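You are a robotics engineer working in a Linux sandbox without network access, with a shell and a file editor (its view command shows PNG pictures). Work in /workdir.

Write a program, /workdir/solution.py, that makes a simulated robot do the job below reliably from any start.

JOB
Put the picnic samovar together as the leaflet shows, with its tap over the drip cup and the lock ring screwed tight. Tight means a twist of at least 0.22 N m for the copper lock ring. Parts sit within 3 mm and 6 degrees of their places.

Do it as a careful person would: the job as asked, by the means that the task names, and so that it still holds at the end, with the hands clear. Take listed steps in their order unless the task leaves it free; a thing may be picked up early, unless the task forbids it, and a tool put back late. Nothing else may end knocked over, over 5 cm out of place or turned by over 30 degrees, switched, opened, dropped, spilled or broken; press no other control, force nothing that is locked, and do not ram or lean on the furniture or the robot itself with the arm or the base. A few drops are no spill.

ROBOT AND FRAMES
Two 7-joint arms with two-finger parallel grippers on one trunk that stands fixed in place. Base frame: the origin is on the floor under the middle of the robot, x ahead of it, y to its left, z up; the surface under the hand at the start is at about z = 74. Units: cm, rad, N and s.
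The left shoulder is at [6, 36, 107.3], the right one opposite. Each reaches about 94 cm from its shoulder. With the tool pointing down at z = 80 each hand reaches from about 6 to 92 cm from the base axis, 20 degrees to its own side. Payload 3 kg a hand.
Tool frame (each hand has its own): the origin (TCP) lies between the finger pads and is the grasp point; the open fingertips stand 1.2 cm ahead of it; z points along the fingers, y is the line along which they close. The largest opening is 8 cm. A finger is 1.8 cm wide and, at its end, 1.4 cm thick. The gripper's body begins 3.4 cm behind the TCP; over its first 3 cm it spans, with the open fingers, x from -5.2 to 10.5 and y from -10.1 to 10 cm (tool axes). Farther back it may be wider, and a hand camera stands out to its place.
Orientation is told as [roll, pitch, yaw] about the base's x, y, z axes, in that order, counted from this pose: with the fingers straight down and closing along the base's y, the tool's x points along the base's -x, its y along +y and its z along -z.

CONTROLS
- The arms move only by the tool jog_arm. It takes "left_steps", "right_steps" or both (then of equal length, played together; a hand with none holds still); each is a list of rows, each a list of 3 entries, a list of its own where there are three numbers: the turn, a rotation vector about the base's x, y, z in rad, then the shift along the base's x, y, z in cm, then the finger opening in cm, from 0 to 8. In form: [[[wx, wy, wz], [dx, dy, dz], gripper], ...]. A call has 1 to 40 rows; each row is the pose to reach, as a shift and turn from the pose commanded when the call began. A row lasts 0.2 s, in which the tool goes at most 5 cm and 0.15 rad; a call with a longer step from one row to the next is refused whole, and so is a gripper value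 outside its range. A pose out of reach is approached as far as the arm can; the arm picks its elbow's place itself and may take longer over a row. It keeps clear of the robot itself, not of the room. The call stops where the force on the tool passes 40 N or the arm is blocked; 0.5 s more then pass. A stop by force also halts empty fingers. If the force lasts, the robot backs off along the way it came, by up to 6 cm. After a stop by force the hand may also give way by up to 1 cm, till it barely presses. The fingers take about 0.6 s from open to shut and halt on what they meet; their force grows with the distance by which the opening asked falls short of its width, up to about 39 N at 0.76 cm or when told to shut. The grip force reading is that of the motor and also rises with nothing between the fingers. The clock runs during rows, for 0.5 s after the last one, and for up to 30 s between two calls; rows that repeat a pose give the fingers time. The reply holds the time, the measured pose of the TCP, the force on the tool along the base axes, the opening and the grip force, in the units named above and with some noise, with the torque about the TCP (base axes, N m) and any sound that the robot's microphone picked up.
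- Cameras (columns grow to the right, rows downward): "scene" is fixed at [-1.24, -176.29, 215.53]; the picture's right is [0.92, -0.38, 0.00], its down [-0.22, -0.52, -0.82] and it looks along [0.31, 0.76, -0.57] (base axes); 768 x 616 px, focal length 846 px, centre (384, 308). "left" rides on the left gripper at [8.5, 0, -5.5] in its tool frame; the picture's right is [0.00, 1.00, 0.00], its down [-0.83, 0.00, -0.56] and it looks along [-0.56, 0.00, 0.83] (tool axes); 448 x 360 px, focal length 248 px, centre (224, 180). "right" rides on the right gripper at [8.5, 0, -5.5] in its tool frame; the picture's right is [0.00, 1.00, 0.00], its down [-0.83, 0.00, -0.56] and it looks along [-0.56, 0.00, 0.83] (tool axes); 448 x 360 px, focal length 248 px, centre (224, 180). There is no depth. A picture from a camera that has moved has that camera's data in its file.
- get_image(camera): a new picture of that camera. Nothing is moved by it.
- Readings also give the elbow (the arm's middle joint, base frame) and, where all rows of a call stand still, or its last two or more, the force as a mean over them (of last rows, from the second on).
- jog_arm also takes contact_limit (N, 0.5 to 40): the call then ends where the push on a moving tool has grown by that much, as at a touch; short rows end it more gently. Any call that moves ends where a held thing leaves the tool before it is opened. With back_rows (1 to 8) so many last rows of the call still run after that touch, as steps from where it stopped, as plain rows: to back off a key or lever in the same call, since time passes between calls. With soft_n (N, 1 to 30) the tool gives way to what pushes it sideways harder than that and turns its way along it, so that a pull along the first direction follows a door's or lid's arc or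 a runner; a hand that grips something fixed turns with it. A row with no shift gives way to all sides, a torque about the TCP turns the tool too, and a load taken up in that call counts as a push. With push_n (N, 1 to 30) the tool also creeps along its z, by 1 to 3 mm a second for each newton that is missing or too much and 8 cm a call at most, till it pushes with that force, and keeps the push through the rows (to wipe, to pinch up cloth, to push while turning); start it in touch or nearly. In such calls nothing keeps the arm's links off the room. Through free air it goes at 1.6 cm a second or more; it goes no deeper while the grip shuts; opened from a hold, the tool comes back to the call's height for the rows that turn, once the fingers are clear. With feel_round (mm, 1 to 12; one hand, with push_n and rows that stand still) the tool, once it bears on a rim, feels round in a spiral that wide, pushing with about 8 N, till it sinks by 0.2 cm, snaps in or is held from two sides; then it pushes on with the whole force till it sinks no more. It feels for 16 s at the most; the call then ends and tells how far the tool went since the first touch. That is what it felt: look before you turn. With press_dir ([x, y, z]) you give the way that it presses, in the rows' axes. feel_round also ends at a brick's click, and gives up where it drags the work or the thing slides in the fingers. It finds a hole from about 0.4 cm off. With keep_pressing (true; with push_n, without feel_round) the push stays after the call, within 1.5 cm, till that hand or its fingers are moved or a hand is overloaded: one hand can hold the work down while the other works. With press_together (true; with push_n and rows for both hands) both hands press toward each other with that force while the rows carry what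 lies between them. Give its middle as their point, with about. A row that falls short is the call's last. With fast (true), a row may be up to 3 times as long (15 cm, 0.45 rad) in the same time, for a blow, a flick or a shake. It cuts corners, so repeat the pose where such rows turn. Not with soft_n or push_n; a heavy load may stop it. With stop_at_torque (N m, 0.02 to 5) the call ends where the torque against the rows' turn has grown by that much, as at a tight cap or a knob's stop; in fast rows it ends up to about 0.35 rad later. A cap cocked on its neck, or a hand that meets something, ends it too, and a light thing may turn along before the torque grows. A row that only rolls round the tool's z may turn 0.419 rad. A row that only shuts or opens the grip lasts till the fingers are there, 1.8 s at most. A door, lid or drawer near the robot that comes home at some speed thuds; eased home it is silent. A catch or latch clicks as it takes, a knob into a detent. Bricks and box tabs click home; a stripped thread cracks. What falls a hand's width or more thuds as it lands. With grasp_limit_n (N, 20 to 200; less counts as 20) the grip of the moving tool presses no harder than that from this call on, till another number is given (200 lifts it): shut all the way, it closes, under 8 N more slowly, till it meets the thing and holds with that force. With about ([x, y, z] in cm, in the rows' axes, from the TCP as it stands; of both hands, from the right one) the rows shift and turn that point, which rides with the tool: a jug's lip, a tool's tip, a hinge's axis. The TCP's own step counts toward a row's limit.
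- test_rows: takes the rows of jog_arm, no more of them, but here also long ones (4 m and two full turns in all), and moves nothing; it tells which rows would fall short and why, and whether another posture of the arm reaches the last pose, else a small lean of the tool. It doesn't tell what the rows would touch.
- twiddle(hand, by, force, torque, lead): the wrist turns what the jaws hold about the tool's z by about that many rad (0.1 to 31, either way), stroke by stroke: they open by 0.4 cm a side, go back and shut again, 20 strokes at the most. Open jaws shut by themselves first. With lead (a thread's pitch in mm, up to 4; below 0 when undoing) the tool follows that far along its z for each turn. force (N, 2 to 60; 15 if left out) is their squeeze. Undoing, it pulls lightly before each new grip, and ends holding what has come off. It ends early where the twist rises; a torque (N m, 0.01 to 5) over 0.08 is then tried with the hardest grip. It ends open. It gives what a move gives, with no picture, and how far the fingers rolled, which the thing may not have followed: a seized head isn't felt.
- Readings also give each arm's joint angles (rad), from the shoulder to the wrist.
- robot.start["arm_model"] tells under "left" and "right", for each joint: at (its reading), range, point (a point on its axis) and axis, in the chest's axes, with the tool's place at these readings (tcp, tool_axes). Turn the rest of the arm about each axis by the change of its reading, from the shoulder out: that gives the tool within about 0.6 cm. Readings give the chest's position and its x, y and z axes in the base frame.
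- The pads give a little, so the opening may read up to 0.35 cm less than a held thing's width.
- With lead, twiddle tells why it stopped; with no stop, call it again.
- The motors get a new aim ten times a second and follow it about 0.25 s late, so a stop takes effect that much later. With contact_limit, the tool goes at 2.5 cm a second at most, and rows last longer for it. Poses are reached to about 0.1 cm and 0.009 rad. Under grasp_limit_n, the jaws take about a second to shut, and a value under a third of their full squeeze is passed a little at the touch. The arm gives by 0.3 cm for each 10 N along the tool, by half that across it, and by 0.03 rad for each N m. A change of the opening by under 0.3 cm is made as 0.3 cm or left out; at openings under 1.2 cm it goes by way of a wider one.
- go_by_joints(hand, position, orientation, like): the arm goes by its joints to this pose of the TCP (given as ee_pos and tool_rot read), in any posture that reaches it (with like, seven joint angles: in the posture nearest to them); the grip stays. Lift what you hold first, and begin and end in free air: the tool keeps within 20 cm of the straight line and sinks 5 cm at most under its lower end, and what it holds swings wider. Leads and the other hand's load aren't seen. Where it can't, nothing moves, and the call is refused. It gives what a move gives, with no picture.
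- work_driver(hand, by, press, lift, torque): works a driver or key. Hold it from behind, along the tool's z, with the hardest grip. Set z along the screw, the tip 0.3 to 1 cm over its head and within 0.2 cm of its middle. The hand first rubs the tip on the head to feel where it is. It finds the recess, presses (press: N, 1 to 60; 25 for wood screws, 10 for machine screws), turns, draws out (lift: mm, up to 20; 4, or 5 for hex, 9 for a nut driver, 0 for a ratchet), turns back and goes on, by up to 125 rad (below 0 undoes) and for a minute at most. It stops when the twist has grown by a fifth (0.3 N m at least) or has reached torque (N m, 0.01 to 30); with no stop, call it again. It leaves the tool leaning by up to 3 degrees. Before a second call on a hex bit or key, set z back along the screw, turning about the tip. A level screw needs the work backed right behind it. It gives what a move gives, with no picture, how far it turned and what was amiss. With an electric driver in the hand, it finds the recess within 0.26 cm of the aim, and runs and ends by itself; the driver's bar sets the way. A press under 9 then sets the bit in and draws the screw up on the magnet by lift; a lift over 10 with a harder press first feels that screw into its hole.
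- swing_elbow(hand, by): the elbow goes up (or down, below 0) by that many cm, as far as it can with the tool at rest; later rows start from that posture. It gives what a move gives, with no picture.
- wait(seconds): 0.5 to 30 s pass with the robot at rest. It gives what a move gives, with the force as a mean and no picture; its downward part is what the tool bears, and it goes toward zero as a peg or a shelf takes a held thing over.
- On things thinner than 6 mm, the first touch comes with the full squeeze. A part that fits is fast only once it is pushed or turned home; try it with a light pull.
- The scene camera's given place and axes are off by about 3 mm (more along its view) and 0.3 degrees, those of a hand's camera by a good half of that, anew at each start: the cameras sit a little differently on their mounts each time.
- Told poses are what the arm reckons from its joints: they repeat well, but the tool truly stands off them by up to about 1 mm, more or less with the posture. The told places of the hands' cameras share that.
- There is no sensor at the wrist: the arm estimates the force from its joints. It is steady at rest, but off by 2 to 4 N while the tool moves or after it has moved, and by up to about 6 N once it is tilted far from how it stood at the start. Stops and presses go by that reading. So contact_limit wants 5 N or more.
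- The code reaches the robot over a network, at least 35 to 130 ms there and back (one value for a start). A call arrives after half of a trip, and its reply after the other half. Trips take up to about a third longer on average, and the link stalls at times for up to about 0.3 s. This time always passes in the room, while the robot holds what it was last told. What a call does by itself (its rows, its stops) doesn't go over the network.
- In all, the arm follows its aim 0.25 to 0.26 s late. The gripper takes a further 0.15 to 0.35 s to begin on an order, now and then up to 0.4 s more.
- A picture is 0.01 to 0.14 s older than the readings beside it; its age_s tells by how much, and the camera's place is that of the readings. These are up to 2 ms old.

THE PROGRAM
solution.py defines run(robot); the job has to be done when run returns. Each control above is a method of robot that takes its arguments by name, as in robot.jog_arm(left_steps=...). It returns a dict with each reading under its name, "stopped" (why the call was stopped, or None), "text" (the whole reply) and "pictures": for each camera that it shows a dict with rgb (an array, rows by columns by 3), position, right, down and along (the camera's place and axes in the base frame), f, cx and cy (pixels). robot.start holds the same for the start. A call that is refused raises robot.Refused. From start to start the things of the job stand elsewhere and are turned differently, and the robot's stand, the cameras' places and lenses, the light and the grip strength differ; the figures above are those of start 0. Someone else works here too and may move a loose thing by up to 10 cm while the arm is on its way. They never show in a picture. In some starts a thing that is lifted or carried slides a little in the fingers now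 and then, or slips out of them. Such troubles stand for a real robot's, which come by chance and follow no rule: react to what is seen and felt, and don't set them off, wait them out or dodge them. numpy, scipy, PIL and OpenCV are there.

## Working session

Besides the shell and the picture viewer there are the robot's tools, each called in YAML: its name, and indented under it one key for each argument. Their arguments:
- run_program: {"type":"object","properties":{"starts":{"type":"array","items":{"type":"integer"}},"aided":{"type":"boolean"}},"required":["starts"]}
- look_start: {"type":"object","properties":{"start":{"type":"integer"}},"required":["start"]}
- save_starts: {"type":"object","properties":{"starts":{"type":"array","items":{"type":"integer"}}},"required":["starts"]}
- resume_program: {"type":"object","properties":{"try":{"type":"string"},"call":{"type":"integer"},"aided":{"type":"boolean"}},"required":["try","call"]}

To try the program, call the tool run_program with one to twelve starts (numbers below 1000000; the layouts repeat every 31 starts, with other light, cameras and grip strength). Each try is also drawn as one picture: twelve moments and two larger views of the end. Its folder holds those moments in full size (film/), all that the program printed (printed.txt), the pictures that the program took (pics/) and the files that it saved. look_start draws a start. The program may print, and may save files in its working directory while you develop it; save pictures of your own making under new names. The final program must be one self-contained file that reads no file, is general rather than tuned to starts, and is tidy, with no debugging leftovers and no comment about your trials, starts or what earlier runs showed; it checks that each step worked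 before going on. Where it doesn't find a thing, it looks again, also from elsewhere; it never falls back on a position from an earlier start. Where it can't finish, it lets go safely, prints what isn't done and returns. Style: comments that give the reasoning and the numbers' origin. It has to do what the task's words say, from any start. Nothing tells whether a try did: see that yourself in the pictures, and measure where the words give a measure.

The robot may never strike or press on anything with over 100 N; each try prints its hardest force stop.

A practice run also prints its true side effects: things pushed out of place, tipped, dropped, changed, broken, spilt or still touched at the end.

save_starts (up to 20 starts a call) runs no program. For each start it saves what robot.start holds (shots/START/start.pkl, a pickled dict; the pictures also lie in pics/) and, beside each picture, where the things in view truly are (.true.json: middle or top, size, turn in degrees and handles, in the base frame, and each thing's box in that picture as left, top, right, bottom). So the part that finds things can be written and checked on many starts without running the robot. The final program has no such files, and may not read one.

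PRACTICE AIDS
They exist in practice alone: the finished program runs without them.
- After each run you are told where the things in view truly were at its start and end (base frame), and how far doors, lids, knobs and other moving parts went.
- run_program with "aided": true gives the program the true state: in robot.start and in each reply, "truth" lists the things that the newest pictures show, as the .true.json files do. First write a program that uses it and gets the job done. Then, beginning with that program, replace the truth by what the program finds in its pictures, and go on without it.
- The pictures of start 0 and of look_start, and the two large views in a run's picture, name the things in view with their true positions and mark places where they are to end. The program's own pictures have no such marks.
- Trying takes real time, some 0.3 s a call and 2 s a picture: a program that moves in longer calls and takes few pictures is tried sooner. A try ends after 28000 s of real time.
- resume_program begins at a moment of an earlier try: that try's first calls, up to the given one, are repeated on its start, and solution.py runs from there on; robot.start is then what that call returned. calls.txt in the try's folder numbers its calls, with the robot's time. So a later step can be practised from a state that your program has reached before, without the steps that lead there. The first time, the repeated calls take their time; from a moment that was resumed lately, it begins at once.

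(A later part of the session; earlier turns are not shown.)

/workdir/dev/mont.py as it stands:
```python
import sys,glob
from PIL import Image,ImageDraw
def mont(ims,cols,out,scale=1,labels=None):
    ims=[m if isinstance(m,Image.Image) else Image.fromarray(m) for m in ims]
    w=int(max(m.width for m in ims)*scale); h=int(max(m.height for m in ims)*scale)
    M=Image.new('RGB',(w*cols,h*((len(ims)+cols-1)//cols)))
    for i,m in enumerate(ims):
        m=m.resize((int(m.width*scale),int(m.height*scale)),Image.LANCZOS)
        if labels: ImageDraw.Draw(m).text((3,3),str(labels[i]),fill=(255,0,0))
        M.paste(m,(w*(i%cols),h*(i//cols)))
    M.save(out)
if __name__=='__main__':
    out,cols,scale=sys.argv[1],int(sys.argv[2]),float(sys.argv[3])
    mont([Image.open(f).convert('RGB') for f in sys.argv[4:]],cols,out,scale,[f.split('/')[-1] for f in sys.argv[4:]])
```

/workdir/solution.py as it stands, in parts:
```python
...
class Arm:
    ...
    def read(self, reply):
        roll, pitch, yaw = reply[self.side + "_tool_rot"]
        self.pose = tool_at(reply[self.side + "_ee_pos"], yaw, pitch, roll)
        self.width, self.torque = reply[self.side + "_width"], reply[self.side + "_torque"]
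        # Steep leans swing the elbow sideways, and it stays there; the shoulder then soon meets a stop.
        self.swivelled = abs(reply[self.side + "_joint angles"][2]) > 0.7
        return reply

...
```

run_program:
  starts: [221,224,225,226,227,228,229,230,231,232,233,234]

```text
start 221: the program ran to its end; ended at 744 s after 414 calls; force stops 0; side effects: none; picture: runs/113_start221/film.png
truly, at the start (base frame, cm): samovar foot middle [69.7, -4.3, 77.0], turned -91.0 degrees; ash drawer middle [64.5, -28.5, 75.6], turned -92.0 degrees; samovar tank middle [76.7, 32.5, 82.5], turned -92.0 degrees; iron grate middle [72.1, 20.2, 76.0], turned -92.0 degrees; samovar ring lid middle [82.7, -39.6, 75.9], turned -92.0 degrees; tap key middle [63.1, 20.5, 77.2], turned -92.0 degrees; brass drip cup middle [62.9, 27.5, 75.9], turned -92.0 degrees; samovar crown middle [72.6, -41.3, 76.1], turned -92.0 degrees; blue china cover middle [64.1, -40.6, 76.1], turned -92.0 degrees; blue china pot middle [77.5, -27.2, 77.5], turned -92.0 degrees; copper lock ring middle [63.0, 36.0, 75.2], turned -92.0 degrees; samovar tank tray middle [73.5, 28.6, 74.9], turned -92.0 degrees; china teapot tray middle [74.3, -33.4, 74.7], turned -92.0 degrees
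truly, at the end (base frame, cm): samovar foot middle [69.8, -0.7, 77.0], turned -98.0 degrees; ash drawer middle [73.6, -3.6, 75.4], turned -98.0 degrees; samovar tank middle [71.1, -1.0, 87.1], turned -98.0 degrees; samovar ring lid middle [73.9, -1.4, 91.2], turned -61.0 degrees; tap key middle [65.6, -0.2, 84.4], turned -101.0 degrees; brass drip cup middle [63.2, 0.1, 75.7], turned -174.0 degrees; samovar crown middle [74.0, -1.3, 95.2], turned -9.0 degrees; blue china cover middle [74.0, -1.3, 102.6], turned -70.0 degrees; blue china pot middle [74.0, -1.1, 98.8], turned -97.0 degrees; copper lock ring middle [74.0, -1.4, 93.1], turned -124.0 degrees; china teapot tray middle [74.3, -33.4, 74.7], turned -92.0 degrees
the lid slipped out of the fingers; trying again

start 224: the program ran to its end; ended at 874 s after 469 calls; force stops 0; side effects: none; picture: runs/113_start224/film.png
truly, at the start (base frame, cm): samovar foot middle [80.9, 8.4, 77.0], turned -86.0 degrees; ash drawer middle [67.5, -26.4, 75.6], turned -89.0 degrees; samovar tank middle [81.7, 36.0, 82.5], turned -95.0 degrees; iron grate middle [76.5, 24.0, 76.0], turned -95.0 degrees; samovar ring lid middle [86.1, -36.7, 75.9], turned -89.0 degrees; tap key middle [67.6, 24.8, 77.2], turned -95.0 degrees; brass drip cup middle [67.7, 31.8, 75.9], turned -95.0 degrees; samovar crown middle [76.1, -38.8, 76.1], turned -89.0 degrees; blue china cover middle [67.6, -38.4, 76.1], turned -89.0 degrees; blue china pot middle [80.4, -24.5, 77.5], turned -89.0 degrees; copper lock ring middle [68.2, 40.3, 75.2], turned -95.0 degrees; china teapot tray middle [77.5, -30.8, 74.7], turned -89.0 degrees; samovar tank tray middle [78.3, 32.3, 74.9], turned -95.0 degrees
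truly, at the end (base frame, cm): samovar foot middle [70.7, 2.5, 77.0], turned -97.0 degrees; ash drawer middle [74.6, -0.2, 75.4], turned -97.0 degrees; samovar tank middle [72.0, 2.3, 87.1], turned -99.0 degrees; samovar ring lid middle [74.8, 1.8, 91.2], turned -57.0 degrees; tap key middle [66.5, 3.2, 84.4], turned -100.0 degrees; brass drip cup middle [64.1, 3.3, 75.7], turned -162.0 degrees; samovar crown middle [74.9, 1.9, 95.2], turned -77.0 degrees; blue china cover middle [74.8, 2.1, 102.6], turned -67.0 degrees; blue china pot middle [74.9, 2.2, 98.8], turned -97.0 degrees; copper lock ring middle [74.9, 1.9, 93.1], turned -128.0 degrees; china teapot tray middle [77.5, -30.8, 74.7], turned -89.0 degrees
the foot is not where it was; trying again
the key is not where it was; trying again
the crown slipped out of the fingers; trying again

start 225: the program ran to its end; ended at 950 s after 505 calls; force stops 0; side effects: none; picture: runs/113_start225/film.png
truly, at the start (base frame, cm): samovar foot middle [68.7, 3.7, 77.0], turned -77.0 degrees; ash drawer middle [66.7, -22.4, 75.6], turned -93.0 degrees; samovar tank middle [77.5, 42.3, 82.5], turned -95.0 degrees; iron grate middle [72.3, 30.2, 76.0], turned -95.0 degrees; samovar ring lid middle [84.6, -34.0, 75.9], turned -93.0 degrees; tap key middle [63.4, 30.9, 77.2], turned -95.0 degrees; brass drip cup middle [63.5, 38.0, 75.9], turned -95.0 degrees; samovar crown middle [74.5, -35.4, 76.1], turned -93.0 degrees; blue china cover middle [66.0, -34.4, 76.1], turned -93.0 degrees; blue china pot middle [79.8, -21.5, 77.5], turned -93.0 degrees; copper lock ring middle [63.9, 46.5, 75.2], turned -95.0 degrees; samovar tank tray middle [74.0, 38.6, 74.9], turned -95.0 degrees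; china teapot tray middle [76.4, -27.5, 74.7], turned -93.0 degrees
truly, at the end (base frame, cm): samovar foot middle [68.6, 5.3, 77.0], turned -90.0 degrees; ash drawer middle [72.9, 3.2, 75.4], turned -90.0 degrees; samovar tank middle [69.8, 5.2, 87.1], turned -90.0 degrees; samovar ring lid middle [72.8, 5.2, 91.2], turned -48.0 degrees; tap key middle [64.2, 5.2, 84.4], turned -91.0 degrees; brass drip cup middle [62.0, 5.3, 75.7], turned 167.0 degrees; samovar crown middle [72.8, 5.3, 95.2], turned -128.0 degrees; blue china cover middle [72.7, 5.2, 102.6], turned -67.0 degrees; blue china pot middle [72.8, 5.5, 98.8], turned -90.0 degrees; copper lock ring middle [72.7, 5.2, 93.1], turned -142.0 degrees; china teapot tray middle [76.4, -27.5, 74.7], turned -93.0 degrees
the key is not where it was; trying again
the right arm was held up: out of reach; trying again

start 226: the program ran to its end; ended at 718 s after 400 calls; force stops 0; side effects: none; picture: runs/113_start226/film.png
truly, at the start (base frame, cm): samovar foot middle [74.4, 1.3, 77.0], turned -106.0 degrees; ash drawer middle [63.9, -30.5, 75.6], turned -95.0 degrees; samovar tank middle [76.9, 32.2, 82.5], turned -84.0 degrees; iron grate middle [74.1, 19.3, 76.0], turned -84.0 degrees; samovar ring lid middle [81.3, -42.8, 75.9], turned -95.0 degrees; tap key middle [65.1, 18.4, 77.2], turned -84.0 degrees; brass drip cup middle [63.9, 25.3, 75.9], turned -84.0 degrees; samovar crown middle [71.2, -43.8, 76.1], turned -95.0 degrees; blue china cover middle [62.8, -42.5, 76.1], turned -95.0 degrees; blue china pot middle [77.0, -30.1, 77.5], turned -95.0 degrees; copper lock ring middle [62.8, 33.8, 75.2], turned -84.0 degrees; samovar tank tray middle [74.2, 27.9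, 74.9], turned -84.0 degrees; china teapot tray middle [73.4, -36.0, 74.7], turned -95.0 degrees
truly, at the end (base frame, cm): samovar foot middle [71.5, 1.1, 77.0], turned -106.0 degrees; ash drawer middle [74.9, -2.1, 75.4], turned -107.0 degrees; samovar tank middle [72.7, 0.6, 87.1], turned -106.0 degrees; samovar ring lid middle [75.5, -0.2, 91.2], turned -51.0 degrees; tap key middle [67.3, 2.2, 84.4], turned -106.0 degrees; brass drip cup middle [65.1, 2.9, 75.7], turned -85.0 degrees; samovar crown middle [75.5, -0.1, 95.2], turned -66.0 degrees; blue china cover middle [75.4, -0.1, 102.6], turned -69.0 degrees; blue china pot middle [75.5, 0.1, 98.8], turned -105.0 degrees; copper lock ring middle [75.5, -0.2, 93.1], turned -121.0 degrees; china teapot tray middle [73.4, -36.0, 74.7], turned -95.0 degrees; samovar tank tray middle [74.2, 27.9, 74.9], turned -84.0 degrees
the grate is not where it was; trying again

start 227: the program ran to its end; ended at 799 s after 437 calls; force stops 0; side effects: none; picture: runs/113_start227/film.png
truly, at the start (base frame, cm): samovar foot middle [76.3, 1.7, 77.0], turned -60.0 degrees; ash drawer middle [69.1, -24.3, 75.6], turned -83.0 degrees; samovar tank middle [83.0, 36.0, 82.5], turned -97.0 degrees; iron grate middle [77.3, 24.1, 76.0], turned -97.0 degrees; samovar ring lid middle [88.7, -32.6, 75.9], turned -83.0 degrees; tap key middle [68.4, 25.3, 77.2], turned -97.0 degrees; brass drip cup middle [68.8, 32.3, 75.9], turned -97.0 degrees; samovar crown middle [79.0, -35.8, 76.1], turned -83.0 degrees; blue china cover middle [70.5, -36.3, 76.1], turned -83.0 degrees; blue china pot middle [81.8, -21.1, 77.5], turned -83.0 degrees; copper lock ring middle [69.6, 40.8, 75.2], turned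 -97.0 degrees; china teapot tray middle [79.6, -27.7, 74.7], turned -83.0 degrees
truly, at the end (base frame, cm): samovar foot middle [71.1, 2.3, 77.0], turned -87.0 degrees; ash drawer middle [75.4, 0.3, 75.4], turned -88.0 degrees; samovar tank middle [72.5, 2.2, 87.1], turned -87.0 degrees; samovar ring lid middle [75.4, 2.3, 91.2], turned -49.0 degrees; tap key middle [66.8, 1.9, 84.4], turned -87.0 degrees; brass drip cup middle [64.4, 2.0, 75.7], turned -155.0 degrees; samovar crown middle [75.3, 2.4, 95.2], turned -110.0 degrees; blue china cover middle [75.1, 2.4, 102.6], turned -50.0 degrees; blue china pot middle [75.2, 2.6, 98.8], turned -88.0 degrees; copper lock ring middle [75.3, 2.3, 93.1], turned -132.0 degrees
the key is not where it was; trying again
the lid is not where it was; trying again

start 228: the program ran to its end; ended at 1049 s after 542 calls; force stops 0; side effects: none; picture: runs/113_start228/film.png
truly, at the start (base frame, cm): samovar foot middle [69.6, -5.1, 77.0], turned -115.0 degrees; ash drawer middle [63.1, -27.9, 75.6], turned -86.0 degrees; samovar tank middle [77.7, 29.1, 82.5], turned -91.0 degrees; iron grate middle [73.3, 16.7, 76.0], turned -91.0 degrees; samovar ring lid middle [82.2, -37.2, 75.9], turned -86.0 degrees; tap key middle [64.3, 16.9, 77.2], turned -91.0 degrees; brass drip cup middle [64.0, 24.0, 75.9], turned -91.0 degrees; samovar crown middle [72.4, -39.9, 76.1], turned -86.0 degrees; blue china cover middle [63.9, -39.9, 76.1], turned -86.0 degrees; blue china pot middle [76.0, -25.4, 77.5], turned -86.0 degrees; copper lock ring middle [63.9, 32.5, 75.2], turned -91.0 degrees; samovar tank tray middle [74.5, 25.2, 74.9], turned -91.0 degrees; china teapot tray middle [73.4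, -31.8, 74.7], turned -86.0 degrees
truly, at the end (base frame, cm): samovar foot middle [68.7, 4.0, 77.0], turned -99.0 degrees; ash drawer middle [72.5, 1.2, 75.4], turned -99.0 degrees; samovar tank middle [70.0, 3.8, 87.1], turned -101.0 degrees; samovar ring lid middle [72.9, 3.2, 91.2], turned -52.0 degrees; tap key middle [64.5, 4.8, 84.4], turned -101.0 degrees; brass drip cup middle [62.1, 4.9, 75.7], turned -84.0 degrees; samovar crown middle [72.9, 3.2, 95.2], turned 9.0 degrees; blue china cover middle [72.9, 3.2, 102.6], turned -51.0 degrees; blue china pot middle [72.9, 3.4, 98.8], turned -100.0 degrees; copper lock ring middle [72.8, 3.2, 93.1], turned -126.0 degrees; china teapot tray middle [73.4, -31.8, 74.7], turned -86.0 degrees; samovar tank tray middle [74.5, 25.3, 74.9], turned -91.0 degrees
the drawer is not where it was; trying again
the drawer does not go into its seat; trying again

start 229: the program ran to its end; ended at 653 s after 368 calls; force stops 0; side effects: none; picture: runs/113_start229/film.png
truly, at the start (base frame, cm): samovar foot middle [79.5, -6.9, 77.0], turned -103.0 degrees; ash drawer middle [65.8, -29.4, 75.6], turned -86.0 degrees; samovar tank middle [76.9, 27.4, 82.5], turned -94.0 degrees; iron grate middle [72.0, 15.2, 76.0], turned -94.0 degrees; samovar ring lid middle [85.1, -38.5, 75.9], turned -86.0 degrees; tap key middle [63.0, 15.7, 77.2], turned -94.0 degrees; brass drip cup middle [63.0, 22.7, 75.9], turned -94.0 degrees; samovar crown middle [75.2, -41.3, 76.1], turned -86.0 degrees; blue china cover middle [66.7, -41.4, 76.1], turned -86.0 degrees; blue china pot middle [78.7, -26.8, 77.5], turned -86.0 degrees; copper lock ring middle [63.2, 31.2, 75.2], turned -94.0 degrees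; samovar tank tray middle [73.6, 23.6, 74.9], turned -94.0 degrees
truly, at the end (base frame, cm): samovar foot middle [71.9, 0.4, 77.0], turned -103.0 degrees; ash drawer middle [75.6, -2.7, 75.4], turned -103.0 degrees; samovar tank middle [73.2, -0.1, 87.1], turned -102.0 degrees; samovar ring lid middle [76.1, -0.8, 91.2], turned -53.0 degrees; tap key middle [67.7, 1.1, 84.4], turned -101.0 degrees; brass drip cup middle [65.4, 1.8, 75.7], turned -165.0 degrees; samovar crown middle [76.1, -0.7, 95.2], turned 7.0 degrees; blue china cover middle [76.1, -0.6, 102.6], turned -53.0 degrees; blue china pot middle [76.1, -0.4, 98.8], turned -102.0 degrees; copper lock ring middle [76.0, -0.7, 93.1], turned -135.0 degrees; samovar tank tray middle [73.6, 23.6, 74.9], turned -94.0 degrees; china teapot tray middle [76.1, -33.2, 74.7], turned -86.0 degrees

start 230: the program ran to its end; ended at 748 s after 416 calls; force stops 0; side effects: none; picture: runs/113_start230/film.png
truly, at the start (base frame, cm): samovar foot middle [74.7, -11.7, 77.0], turned -104.0 degrees; ash drawer middle [65.1, -37.2, 75.6], turned -90.0 degrees; samovar tank middle [77.1, 24.9, 82.5], turned -79.0 degrees; iron grate middle [75.6, 11.9, 76.0], turned -79.0 degrees; samovar ring lid middle [83.5, -47.8, 75.9], turned -90.0 degrees; tap key middle [66.8, 10.1, 77.2], turned -79.0 degrees; brass drip cup middle [64.9, 16.8, 75.9], turned -79.0 degrees; samovar crown middle [73.5, -49.8, 76.1], turned -90.0 degrees; blue china cover middle [65.0, -49.2, 76.1], turned -90.0 degrees; blue china pot middle [78.1, -35.6, 77.5], turned -90.0 degrees; copper lock ring middle [62.9, 25.1, 75.2], turned -79.0 degrees; samovar tank tray middle [74.9, 20.4, 74.9], turned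 -79.0 degrees
truly, at the end (base frame, cm): samovar foot middle [69.0, -5.9, 77.0], turned -102.0 degrees; ash drawer middle [72.7, -8.9, 75.4], turned -101.0 degrees; samovar tank middle [70.3, -6.2, 87.1], turned -104.0 degrees; samovar ring lid middle [73.2, -6.9, 91.2], turned -44.0 degrees; tap key middle [64.9, -4.8, 84.4], turned -104.0 degrees; brass drip cup middle [62.4, -4.7, 75.7], turned -88.0 degrees; samovar crown middle [73.1, -6.9, 95.2], turned -13.0 degrees; blue china cover middle [72.9, -6.9, 102.6], turned -59.0 degrees; blue china pot middle [73.0, -6.6, 98.8], turned -102.0 degrees; copper lock ring middle [73.1, -6.9, 93.1], turned -99.0 degrees; samovar tank tray middle [74.9, 20.4, 74.9], turned -79.0 degrees
the drawer is not where it was; trying again

start 231: the program ran to its end; ended at 657 s after 370 calls; force stops 0; side effects: none; picture: runs/113_start231/film.png
truly, at the start (base frame, cm): samovar foot middle [75.1, -9.5, 77.0], turned -102.0 degrees; ash drawer middle [65.1, -40.5, 75.6], turned -97.0 degrees; samovar tank middle [77.6, 22.8, 82.5], turned -90.0 degrees; iron grate middle [73.4, 10.3, 76.0], turned -90.0 degrees; samovar ring lid middle [82.2, -53.2, 75.9], turned -97.0 degrees; tap key middle [64.4, 10.4, 77.2], turned -90.0 degrees; brass drip cup middle [64.0, 17.4, 75.9], turned -90.0 degrees; samovar crown middle [72.0, -54.0, 76.1], turned -97.0 degrees; blue china cover middle [63.6, -52.5, 76.1], turned -97.0 degrees; blue china pot middle [78.2, -40.4, 77.5], turned -97.0 degrees; copper lock ring middle [63.7, 25.9, 75.2], turned -90.0 degrees; samovar tank tray middle [74.5, 18.8, 74.9], turned -90.0 degrees; china teapot tray middle [74.5, -46.2, 74.7], turned -97.0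 degrees
truly, at the end (base frame, cm): samovar foot middle [69.0, -5.1, 77.0], turned -101.0 degrees; ash drawer middle [72.7, -8.0, 75.4], turned -102.0 degrees; samovar tank middle [70.3, -5.5, 87.1], turned -101.0 degrees; samovar ring lid middle [73.1, -6.1, 91.2], turned -64.0 degrees; tap key middle [64.8, -4.4, 84.4], turned -103.0 degrees; brass drip cup middle [62.5, -3.8, 75.7], turned -102.0 degrees; samovar crown middle [73.2, -5.9, 95.2], turned -18.0 degrees; blue china cover middle [73.1, -5.9, 102.6], turned -63.0 degrees; blue china pot middle [73.2, -5.7, 98.8], turned -101.0 degrees; copper lock ring middle [73.1, -6.0, 93.1], turned -108.0 degrees; samovar tank tray middle [74.5, 18.8, 74.9], turned -90.0 degrees

start 232: the program ran to its end; ended at 1372 s after 1028 calls; force stops 0; side effects: none; picture: runs/113_start232/film.png
truly, at the start (base frame, cm): samovar foot middle [78.7, -10.9, 77.0], turned -75.0 degrees; ash drawer middle [68.8, -33.3, 75.6], turned -92.0 degrees; samovar tank middle [82.2, 25.1, 82.5], turned -87.0 degrees; iron grate middle [78.9, 12.4, 76.0], turned -87.0 degrees; samovar ring lid middle [86.8, -44.6, 75.9], turned -92.0 degrees; tap key middle [69.9, 11.8, 77.2], turned -87.0 degrees; brass drip cup middle [69.0, 18.8, 75.9], turned -87.0 degrees; samovar crown middle [76.7, -46.2, 76.1], turned -92.0 degrees; blue china cover middle [68.3, -45.3, 76.1], turned -92.0 degrees; blue china pot middle [81.8, -32.2, 77.5], turned -92.0 degrees; copper lock ring middle [68.2, 27.3, 75.2], turned -87.0 degrees; samovar tank tray middle [79.4, 20.9, 74.9], turned -87.0 degrees; china teapot tray middle [78.6, -38.2, 74.7], turned -92.0 degrees
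truly, at the end (base frame, cm): samovar foot middle [71.3, -3.1, 77.0], turned -102.0 degrees; ash drawer middle [75.0, -6.2, 75.4], turned -102.0 degrees; samovar tank middle [72.6, -3.5, 87.1], turned -103.0 degrees; samovar ring lid middle [75.5, -4.1, 91.2], turned -48.0 degrees; tap key middle [67.2, -2.3, 84.4], turned -103.0 degrees; brass drip cup middle [64.6, -1.7, 75.7], turned -84.0 degrees; samovar crown middle [75.4, -4.1, 95.2], turned -14.0 degrees; blue china cover middle [75.3, -4.1, 102.6], turned -60.0 degrees; blue china pot middle [75.3, -3.9, 98.8], turned -101.0 degrees; copper lock ring middle [75.5, -4.2, 93.1], turned -106.0 degrees; samovar tank tray middle [79.4, 20.9, 74.9], turned -87.0 degrees; china teapot tray middle [78.6, -38.2, 74.7], turned -92.0 degrees
the drawer slipped out of the fingers; trying again
the fingers met something over the drawer; trying again
the drawer slipped out of the fingers; trying again
the pot slipped out of the fingers; trying again

start 233: the program ran to its end; ended at 677 s after 379 calls; force stops 0; side effects: none; picture: runs/113_start233/film.png
truly, at the start (base frame, cm): samovar foot middle [80.3, -3.3, 77.0], turned -103.0 degrees; ash drawer middle [66.8, -22.9, 75.6], turned -93.0 degrees; samovar tank middle [77.9, 38.0, 82.5], turned -85.0 degrees; iron grate middle [75.0, 25.2, 76.0], turned -85.0 degrees; samovar ring lid middle [84.7, -34.5, 75.9], turned -93.0 degrees; tap key middle [66.0, 24.4, 77.2], turned -85.0 degrees; brass drip cup middle [64.9, 31.3, 75.9], turned -85.0 degrees; samovar crown middle [74.6, -36.0, 76.1], turned -93.0 degrees; blue china cover middle [66.1, -35.0, 76.1], turned -93.0 degrees; blue china pot middle [79.9, -22.0, 77.5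], turned -93.0 degrees; copper lock ring middle [63.8, 39.7, 75.2], turned -85.0 degrees; samovar tank tray middle [75.2, 33.7, 74.9], turned -85.0 degrees; china teapot tray middle [76.5, -28.1, 74.7], turned -93.0 degrees
truly, at the end (base frame, cm): samovar foot middle [69.8, 3.6, 77.0], turned -97.0 degrees; ash drawer middle [73.7, 0.9, 75.4], turned -97.0 degrees; samovar tank middle [71.2, 3.3, 87.1], turned -98.0 degrees; samovar ring lid middle [74.1, 2.9, 91.2], turned -56.0 degrees; tap key middle [65.6, 4.1, 84.4], turned -99.0 degrees; brass drip cup middle [63.3, 4.3, 75.7], turned -76.0 degrees; samovar crown middle [74.1, 3.0, 95.2], turned -131.0 degrees; blue china cover middle [74.2, 2.9, 102.6], turned -71.0 degrees; blue china pot middle [74.2, 3.1, 98.8], turned -97.0 degrees; copper lock ring middle [74.1, 2.9, 93.1], turned -115.0 degrees; china teapot tray middle [76.5, -28.1, 74.7], turned -93.0 degrees

start 234: the program ran to its end; ended at 685 s after 392 calls; force stops 0; side effects: none; picture: runs/113_start234/film.png
truly, at the start (base frame, cm): samovar foot middle [68.9, -6.4, 77.0], turned -92.0 degrees; ash drawer middle [64.5, -27.6, 75.6], turned -89.0 degrees; samovar tank middle [77.2, 31.0, 82.5], turned -93.0 degrees; iron grate middle [72.4, 18.8, 76.0], turned -93.0 degrees; samovar ring lid middle [83.1, -37.9, 75.9], turned -89.0 degrees; tap key middle [63.4, 19.3, 77.2], turned -93.0 degrees; brass drip cup middle [63.3, 26.3, 75.9], turned -93.0 degrees; samovar crown middle [73.1, -40.1, 76.1], turned -89.0 degrees; blue china cover middle [64.6, -39.7, 76.1], turned -89.0 degrees; blue china pot middle [77.4, -25.8, 77.5], turned -89.0 degrees; copper lock ring middle [63.5, 34.8, 75.2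], turned -93.0 degrees; samovar tank tray middle [73.9, 27.2, 74.9], turned -93.0 degrees; china teapot tray middle [74.5, -32.1, 74.7], turned -89.0 degrees
truly, at the end (base frame, cm): samovar foot middle [69.0, -0.1, 77.0], turned -97.0 degrees; ash drawer middle [72.9, -2.8, 75.4], turned -97.0 degrees; samovar tank middle [70.3, -0.3, 87.1], turned -100.0 degrees; samovar ring lid middle [73.3, -0.8, 91.2], turned -45.0 degrees; tap key middle [64.8, 0.6, 84.4], turned -98.0 degrees; brass drip cup middle [62.4, 0.7, 75.7], turned -176.0 degrees; samovar crown middle [73.1, -0.7, 95.2], turned -8.0 degrees; blue china cover middle [73.0, -0.7, 102.6], turned -68.0 degrees; blue china pot middle [73.1, -0.5, 98.8], turned -98.0 degrees; copper lock ring middle [73.2, -0.8, 93.1], turned -126.0 degrees; china teapot tray middle [74.5, -32.1, 74.7], turned -89.0 degrees; samovar tank tray middle [73.9, 27.2, 74.9], turned -93.0 degrees
```

```bash
cd /workdir && cat > /tmp/chk.py <<'EOF'
import numpy as np
# foot, drawer, tank, lid, key, cup, crown, cover, pot, ring : x y z yaw
D={221:"69.8 -0.7 77 -98 73.6 -3.6 75.4 -98 71.1 -1.0 87.1 -98 73.9 -1.4 91.2 0 65.6 -0.2 84.4 -101 63.2 0.1 75.7 0 74.0 -1.3 95.2 0 74.0 -1.3 102.6 0 74.0 -1.1 98.8 -97 74.0 -1.4 93.1 0",
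224:"70.7 2.5 77 -97 74.6 -0.2 75.4 -97 72.0 2.3 87.1 -99 74.8 1.8 91.2 0 66.5 3.2 84.4 -100 64.1 3.3 75.7 0 74.9 1.9 95.2 0 74.8 2.1 102.6 0 74.9 2.2 98.8 -97 74.9 1.9 93.1 0",
225:"68.6 5.3 77 -90 72.9 3.2 75.4 -90 69.8 5.2 87.1 -90 72.8 5.2 91.2 0 64.2 5.2 84.4 -91 62.0 5.3 75.7 0 72.8 5.3 95.2 0 72.7 5.2 102.6 0 72.8 5.5 98.8 -90 72.7 5.2 93.1 0",
226:"71.5 1.1 77 -106 74.9 -2.1 75.4 -107 72.7 0.6 87.1 -106 75.5 -0.2 91.2 0 67.3 2.2 84.4 -106 65.1 2.9 75.7 0 75.5 -0.1 95.2 0 75.4 -0.1 102.6 0 75.5 0.1 98.8 -105 75.5 -0.2 93.1 0",
227:"71.1 2.3 77 -87 75.4 0.3 75.4 -88 72.5 2.2 87.1 -87 75.4 2.3 91.2 0 66.8 1.9 84.4 -87 64.4 2.0 75.7 0 75.3 2.4 95.2 0 75.1 2.4 102.6 0 75.2 2.6 98.8 -88 75.3 2.3 93.1 0",
228:"68.7 4.0 77 -99 72.5 1.2 75.4 -99 70.0 3.8 87.1 -101 72.9 3.2 91.2 0 64.5 4.8 84.4 -101 62.1 4.9 75.7 0 72.9 3.2 95.2 0 72.9 3.2 102.6 0 72.9 3.4 98.8 -100 72.8 3.2 93.1 0",
229:"71.9 0.4 77 -103 75.6 -2.7 75.4 -103 73.2 -0.1 87.1 -102 76.1 -0.8 91.2 0 67.7 1.1 84.4 -101 65.4 1.8 75.7 0 76.1 -0.7 95.2 0 76.1 -0.6 102.6 0 76.1 -0.4 98.8 -102 76.0 -0.7 93.1 0",
230:"69.0 -5.9 77 -102 72.7 -8.9 75.4 -101 70.3 -6.2 87.1 -104 73.2 -6.9 91.2 0 64.9 -4.8 84.4 -104 62.4 -4.7 75.7 0 73.1 -6.9 95.2 0 72.9 -6.9 102.6 0 73.0 -6.6 98.8 -102 73.1 -6.9 93.1 0",
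231:"69.0 -5.1 77 -101 72.7 -8.0 75.4 -102 70.3 -5.5 87.1 -101 73.1 -6.1 91.2 0 64.8 -4.4 84.4 -103 62.5 -3.8 75.7 0 73.2 -5.9 95.2 0 73.1 -5.9 102.6 0 73.2 -5.7 98.8 -101 73.1 -6.0 93.1 0",
232:"71.3 -3.1 77 -102 75.0 -6.2 75.4 -102 72.6 -3.5 87.1 -103 75.5 -4.1 91.2 0 67.2 -2.3 84.4 -103 64.6 -1.7 75.7 0 75.4 -4.1 95.2 0 75.3 -4.1 102.6 0 75.3 -3.9 98.8 -101 75.5 -4.2 93.1 0",
233:"69.8 3.6 77 -97 73.7 0.9 75.4 -97 71.2 3.3 87.1 -98 74.1 2.9 91.2 0 65.6 4.1 84.4 -99 63.3 4.3 75.7 0 74.1 3.0 95.2 0 74.2 2.9 102.6 0 74.2 3.1 98.8 -97 74.1 2.9 93.1 0",
234:"69.0 -0.1 77 -97 72.9 -2.8 75.4 -97 70.3 -0.3 87.1 -100 73.3 -0.8 91.2 0 64.8 0.6 84.4 -98 62.4 0.7 75.7 0 73.1 -0.7 95.2 0 73.0 -0.7 102.6 0 73.1 -0.5 98.8 -98 73.2 -0.8 93.1 0"}
names="foot drawer tank lid key cup crown cover pot ring".split()
mid=dict(foot=(-4.22,0),drawer=(0,1.9),tank=(-2.9,0),pot=(0,0.25))
seat=dict(drawer=('foot',(0,-4.05)),tank=('foot',(0,0)),lid=('tank',(0,0)),key=('tank',(-8.51,0)),cup=('foot',(-10.98,0)),crown=('tank',(0,0)),cover=('pot',(0,0)),pot=('crown',(0,0)),ring=('tank',(0,0)))
for k,s in D.items():
    a=dict(zip(names,np.array(s.split(),float).reshape(-1,4)))
    R={n:(lambda h:np.array([[np.cos(h),-np.sin(h)],[np.sin(h),np.cos(h)]]))(np.radians(v[3]+90)) for n,v in a.items()}
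    o={n:v[:2]-R[n]@mid.get(n,(0,0)) for n,v in a.items()}
    off={n:np.linalg.norm(o[n]-o[p]-R[p]@q) for n,(p,q) in seat.items()}
    w=max(off,key=off.get)
    print(k,'worst seat %s %.1f mm'%(w,10*off[w]),'| turns vs foot:',{n:int(a[n][3]-a['foot'][3]) for n in('drawer','tank','key','pot')})
EOF
python3 /tmp/chk.py; python3 - <<'EOF'
import glob,sys; sys.path.insert(0,'/workdir/dev')
from mont import mont
from PIL import Image
ims=[];lab=[]
for k in (221,224,225,227,230,231):
    f=sorted(glob.glob(f'/workdir/runs/113_start{k}/film/*.png'))
    for g in (f[0],f[-1]):
        im=Image.open(g).convert('RGB'); w,h=im.size; ims.append(im.crop((int(w*.25),int(h*.05),int(w*.95),int(h*.95)))); lab.append(f'{k} {g.split("/")[-1]}')
print(w,h); mont(ims,4,'/workdir/dev/a.png',380/ims[0].width,lab)
EOF
```

```text
221 worst seat drawer 2.0 mm | turns vs foot: {'drawer': 0, 'tank': 0, 'key': -3, 'pot': 1}
224 worst seat cover 1.6 mm | turns vs foot: {'drawer': 0, 'tank': -2, 'key': -3, 'pot': 0}
225 worst seat cup 1.6 mm | turns vs foot: {'drawer': 0, 'tank': 0, 'key': -1, 'pot': 0}
226 worst seat tank 1.5 mm | turns vs foot: {'drawer': -1, 'tank': 0, 'key': 0, 'pot': 1}
227 worst seat tank 1.9 mm | turns vs foot: {'drawer': -1, 'tank': 0, 'key': 0, 'pot': -1}
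228 worst seat cup 1.8 mm | turns vs foot: {'drawer': 0, 'tank': -2, 'key': -2, 'pot': -1}
229 worst seat tank 1.6 mm | turns vs foot: {'drawer': 0, 'tank': 1, 'key': 2, 'pot': 1}
230 worst seat cup 2.1 mm | turns vs foot: {'drawer': 1, 'tank': -2, 'key': -2, 'pot': 0}
231 worst seat crown 1.6 mm | turns vs foot: {'drawer': -1, 'tank': 0, 'key': -2, 'pot': 0}
232 worst seat tank 1.7 mm | turns vs foot: {'drawer': 0, 'tank': -1, 'key': -1, 'pot': 1}
233 worst seat cup 2.4 mm | turns vs foot: {'drawer': 0, 'tank': -1, 'key': -2, 'pot': 0}
234 worst seat tank 1.9 mm | turns vs foot: {'drawer': 0, 'tank': -3, 'key': -1, 'pot': -1}
640 400
```

View /workdir/dev/a.png

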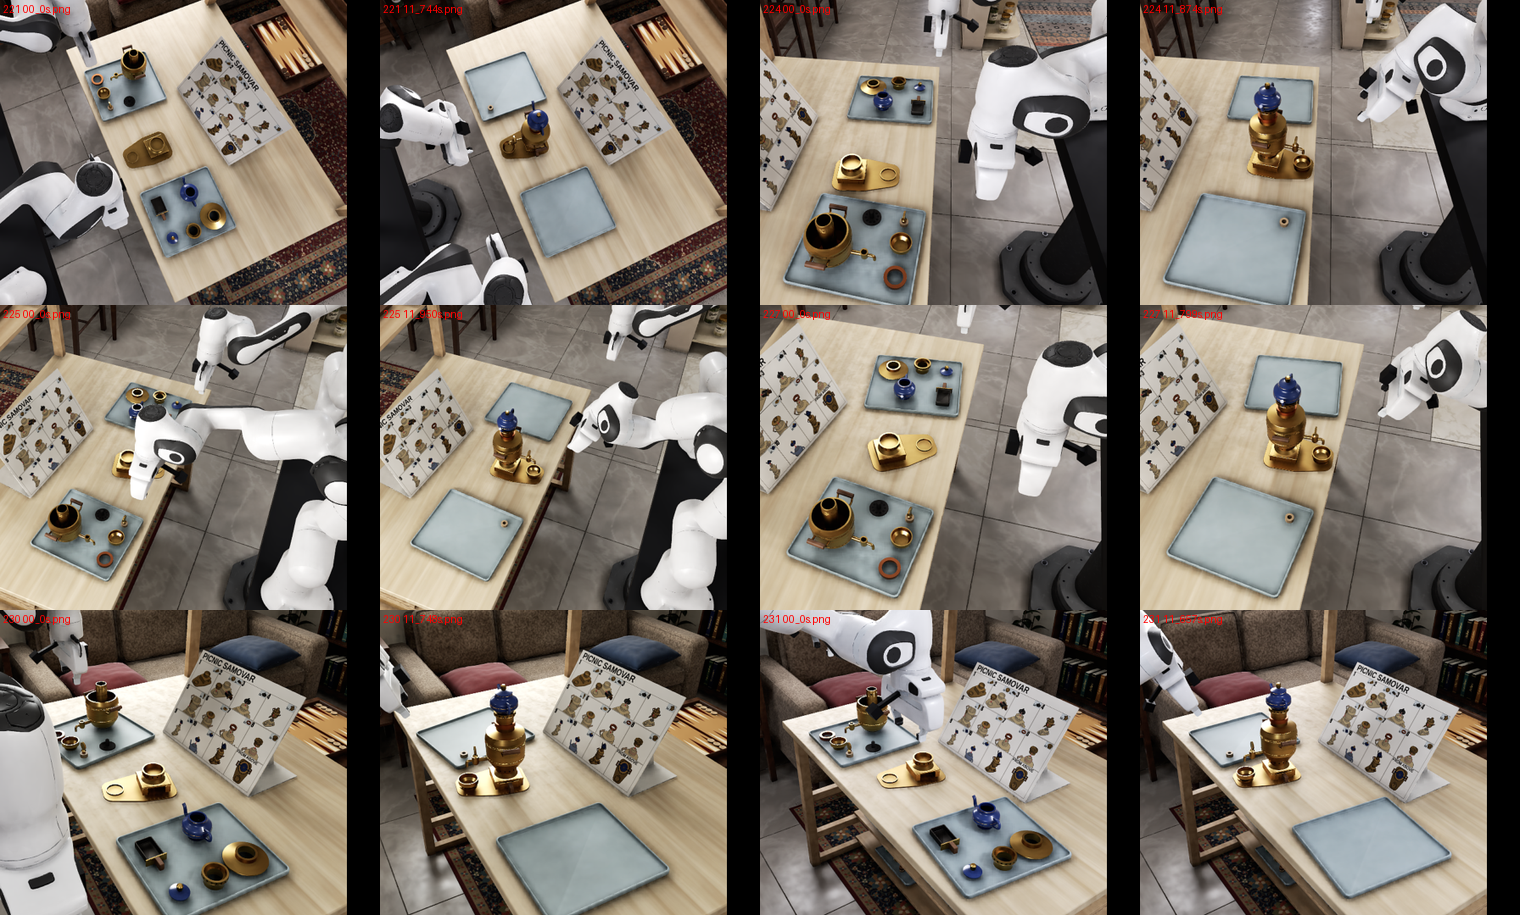

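View /workdir/runs/113_start232/film.png

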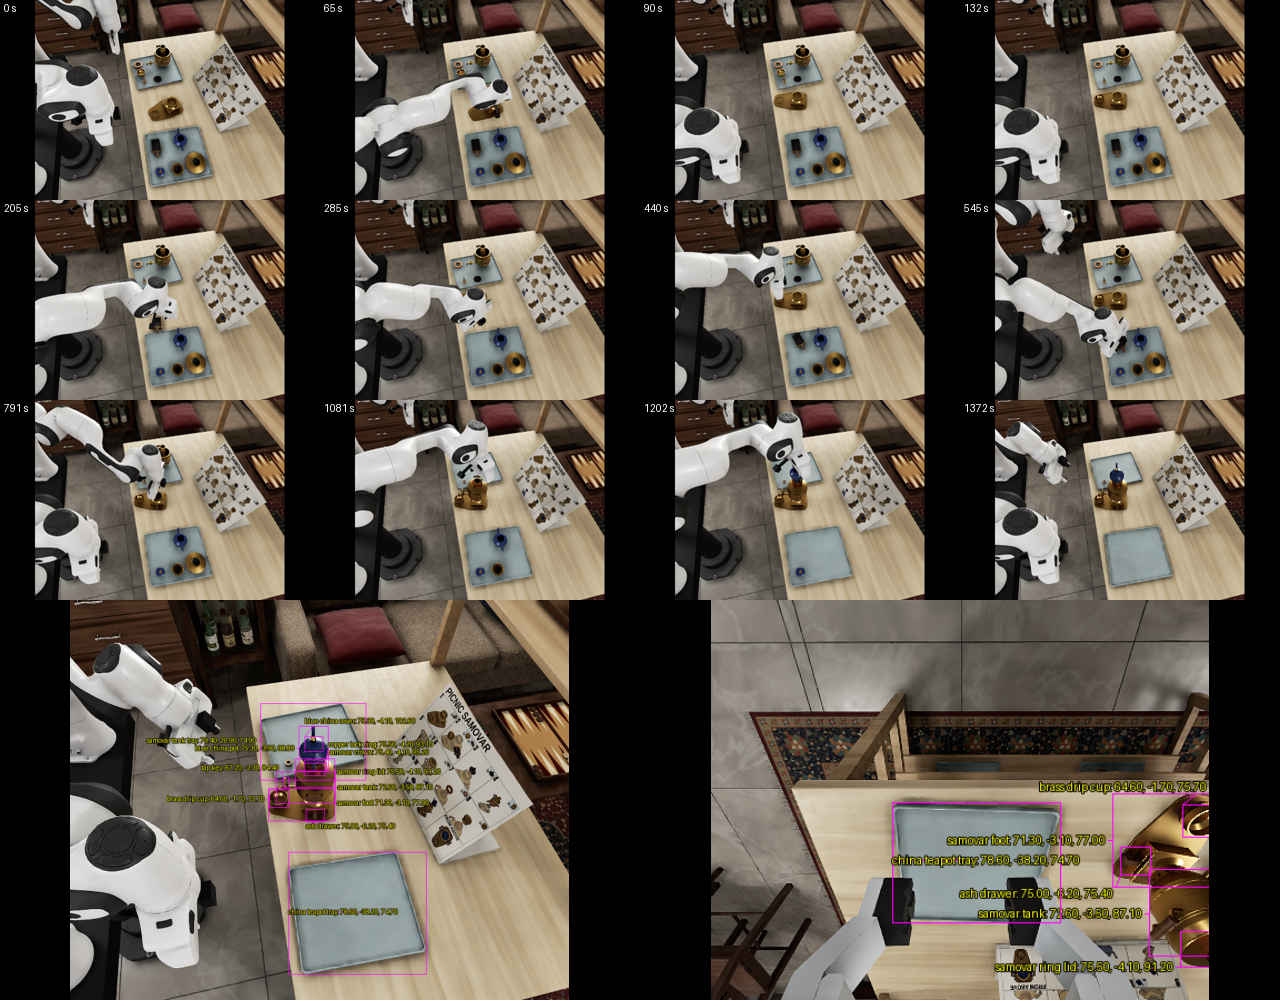

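```bash
cd /workdir && md5sum solution.py dev/solution_v6.py && python3 -c "import ast;ast.parse(open('solution.py').read());print('parses')" && wc solution.py && grep -nE "open\(|pickle|np\.load|np\.save|imwrite|\.save\(|truth" solution.py | head
```

```text
c869d68630196c34c649915a41332ac7  solution.py
c869d68630196c34c649915a41332ac7  dev/solution_v6.py
parses
  2207  15425 121923 solution.py
1168:    def reopen(self, name):
2130:        self.table.reopen("key")
2165:            table.reopen(PARTS[name].on)
2167:            table.reopen("cup")
```

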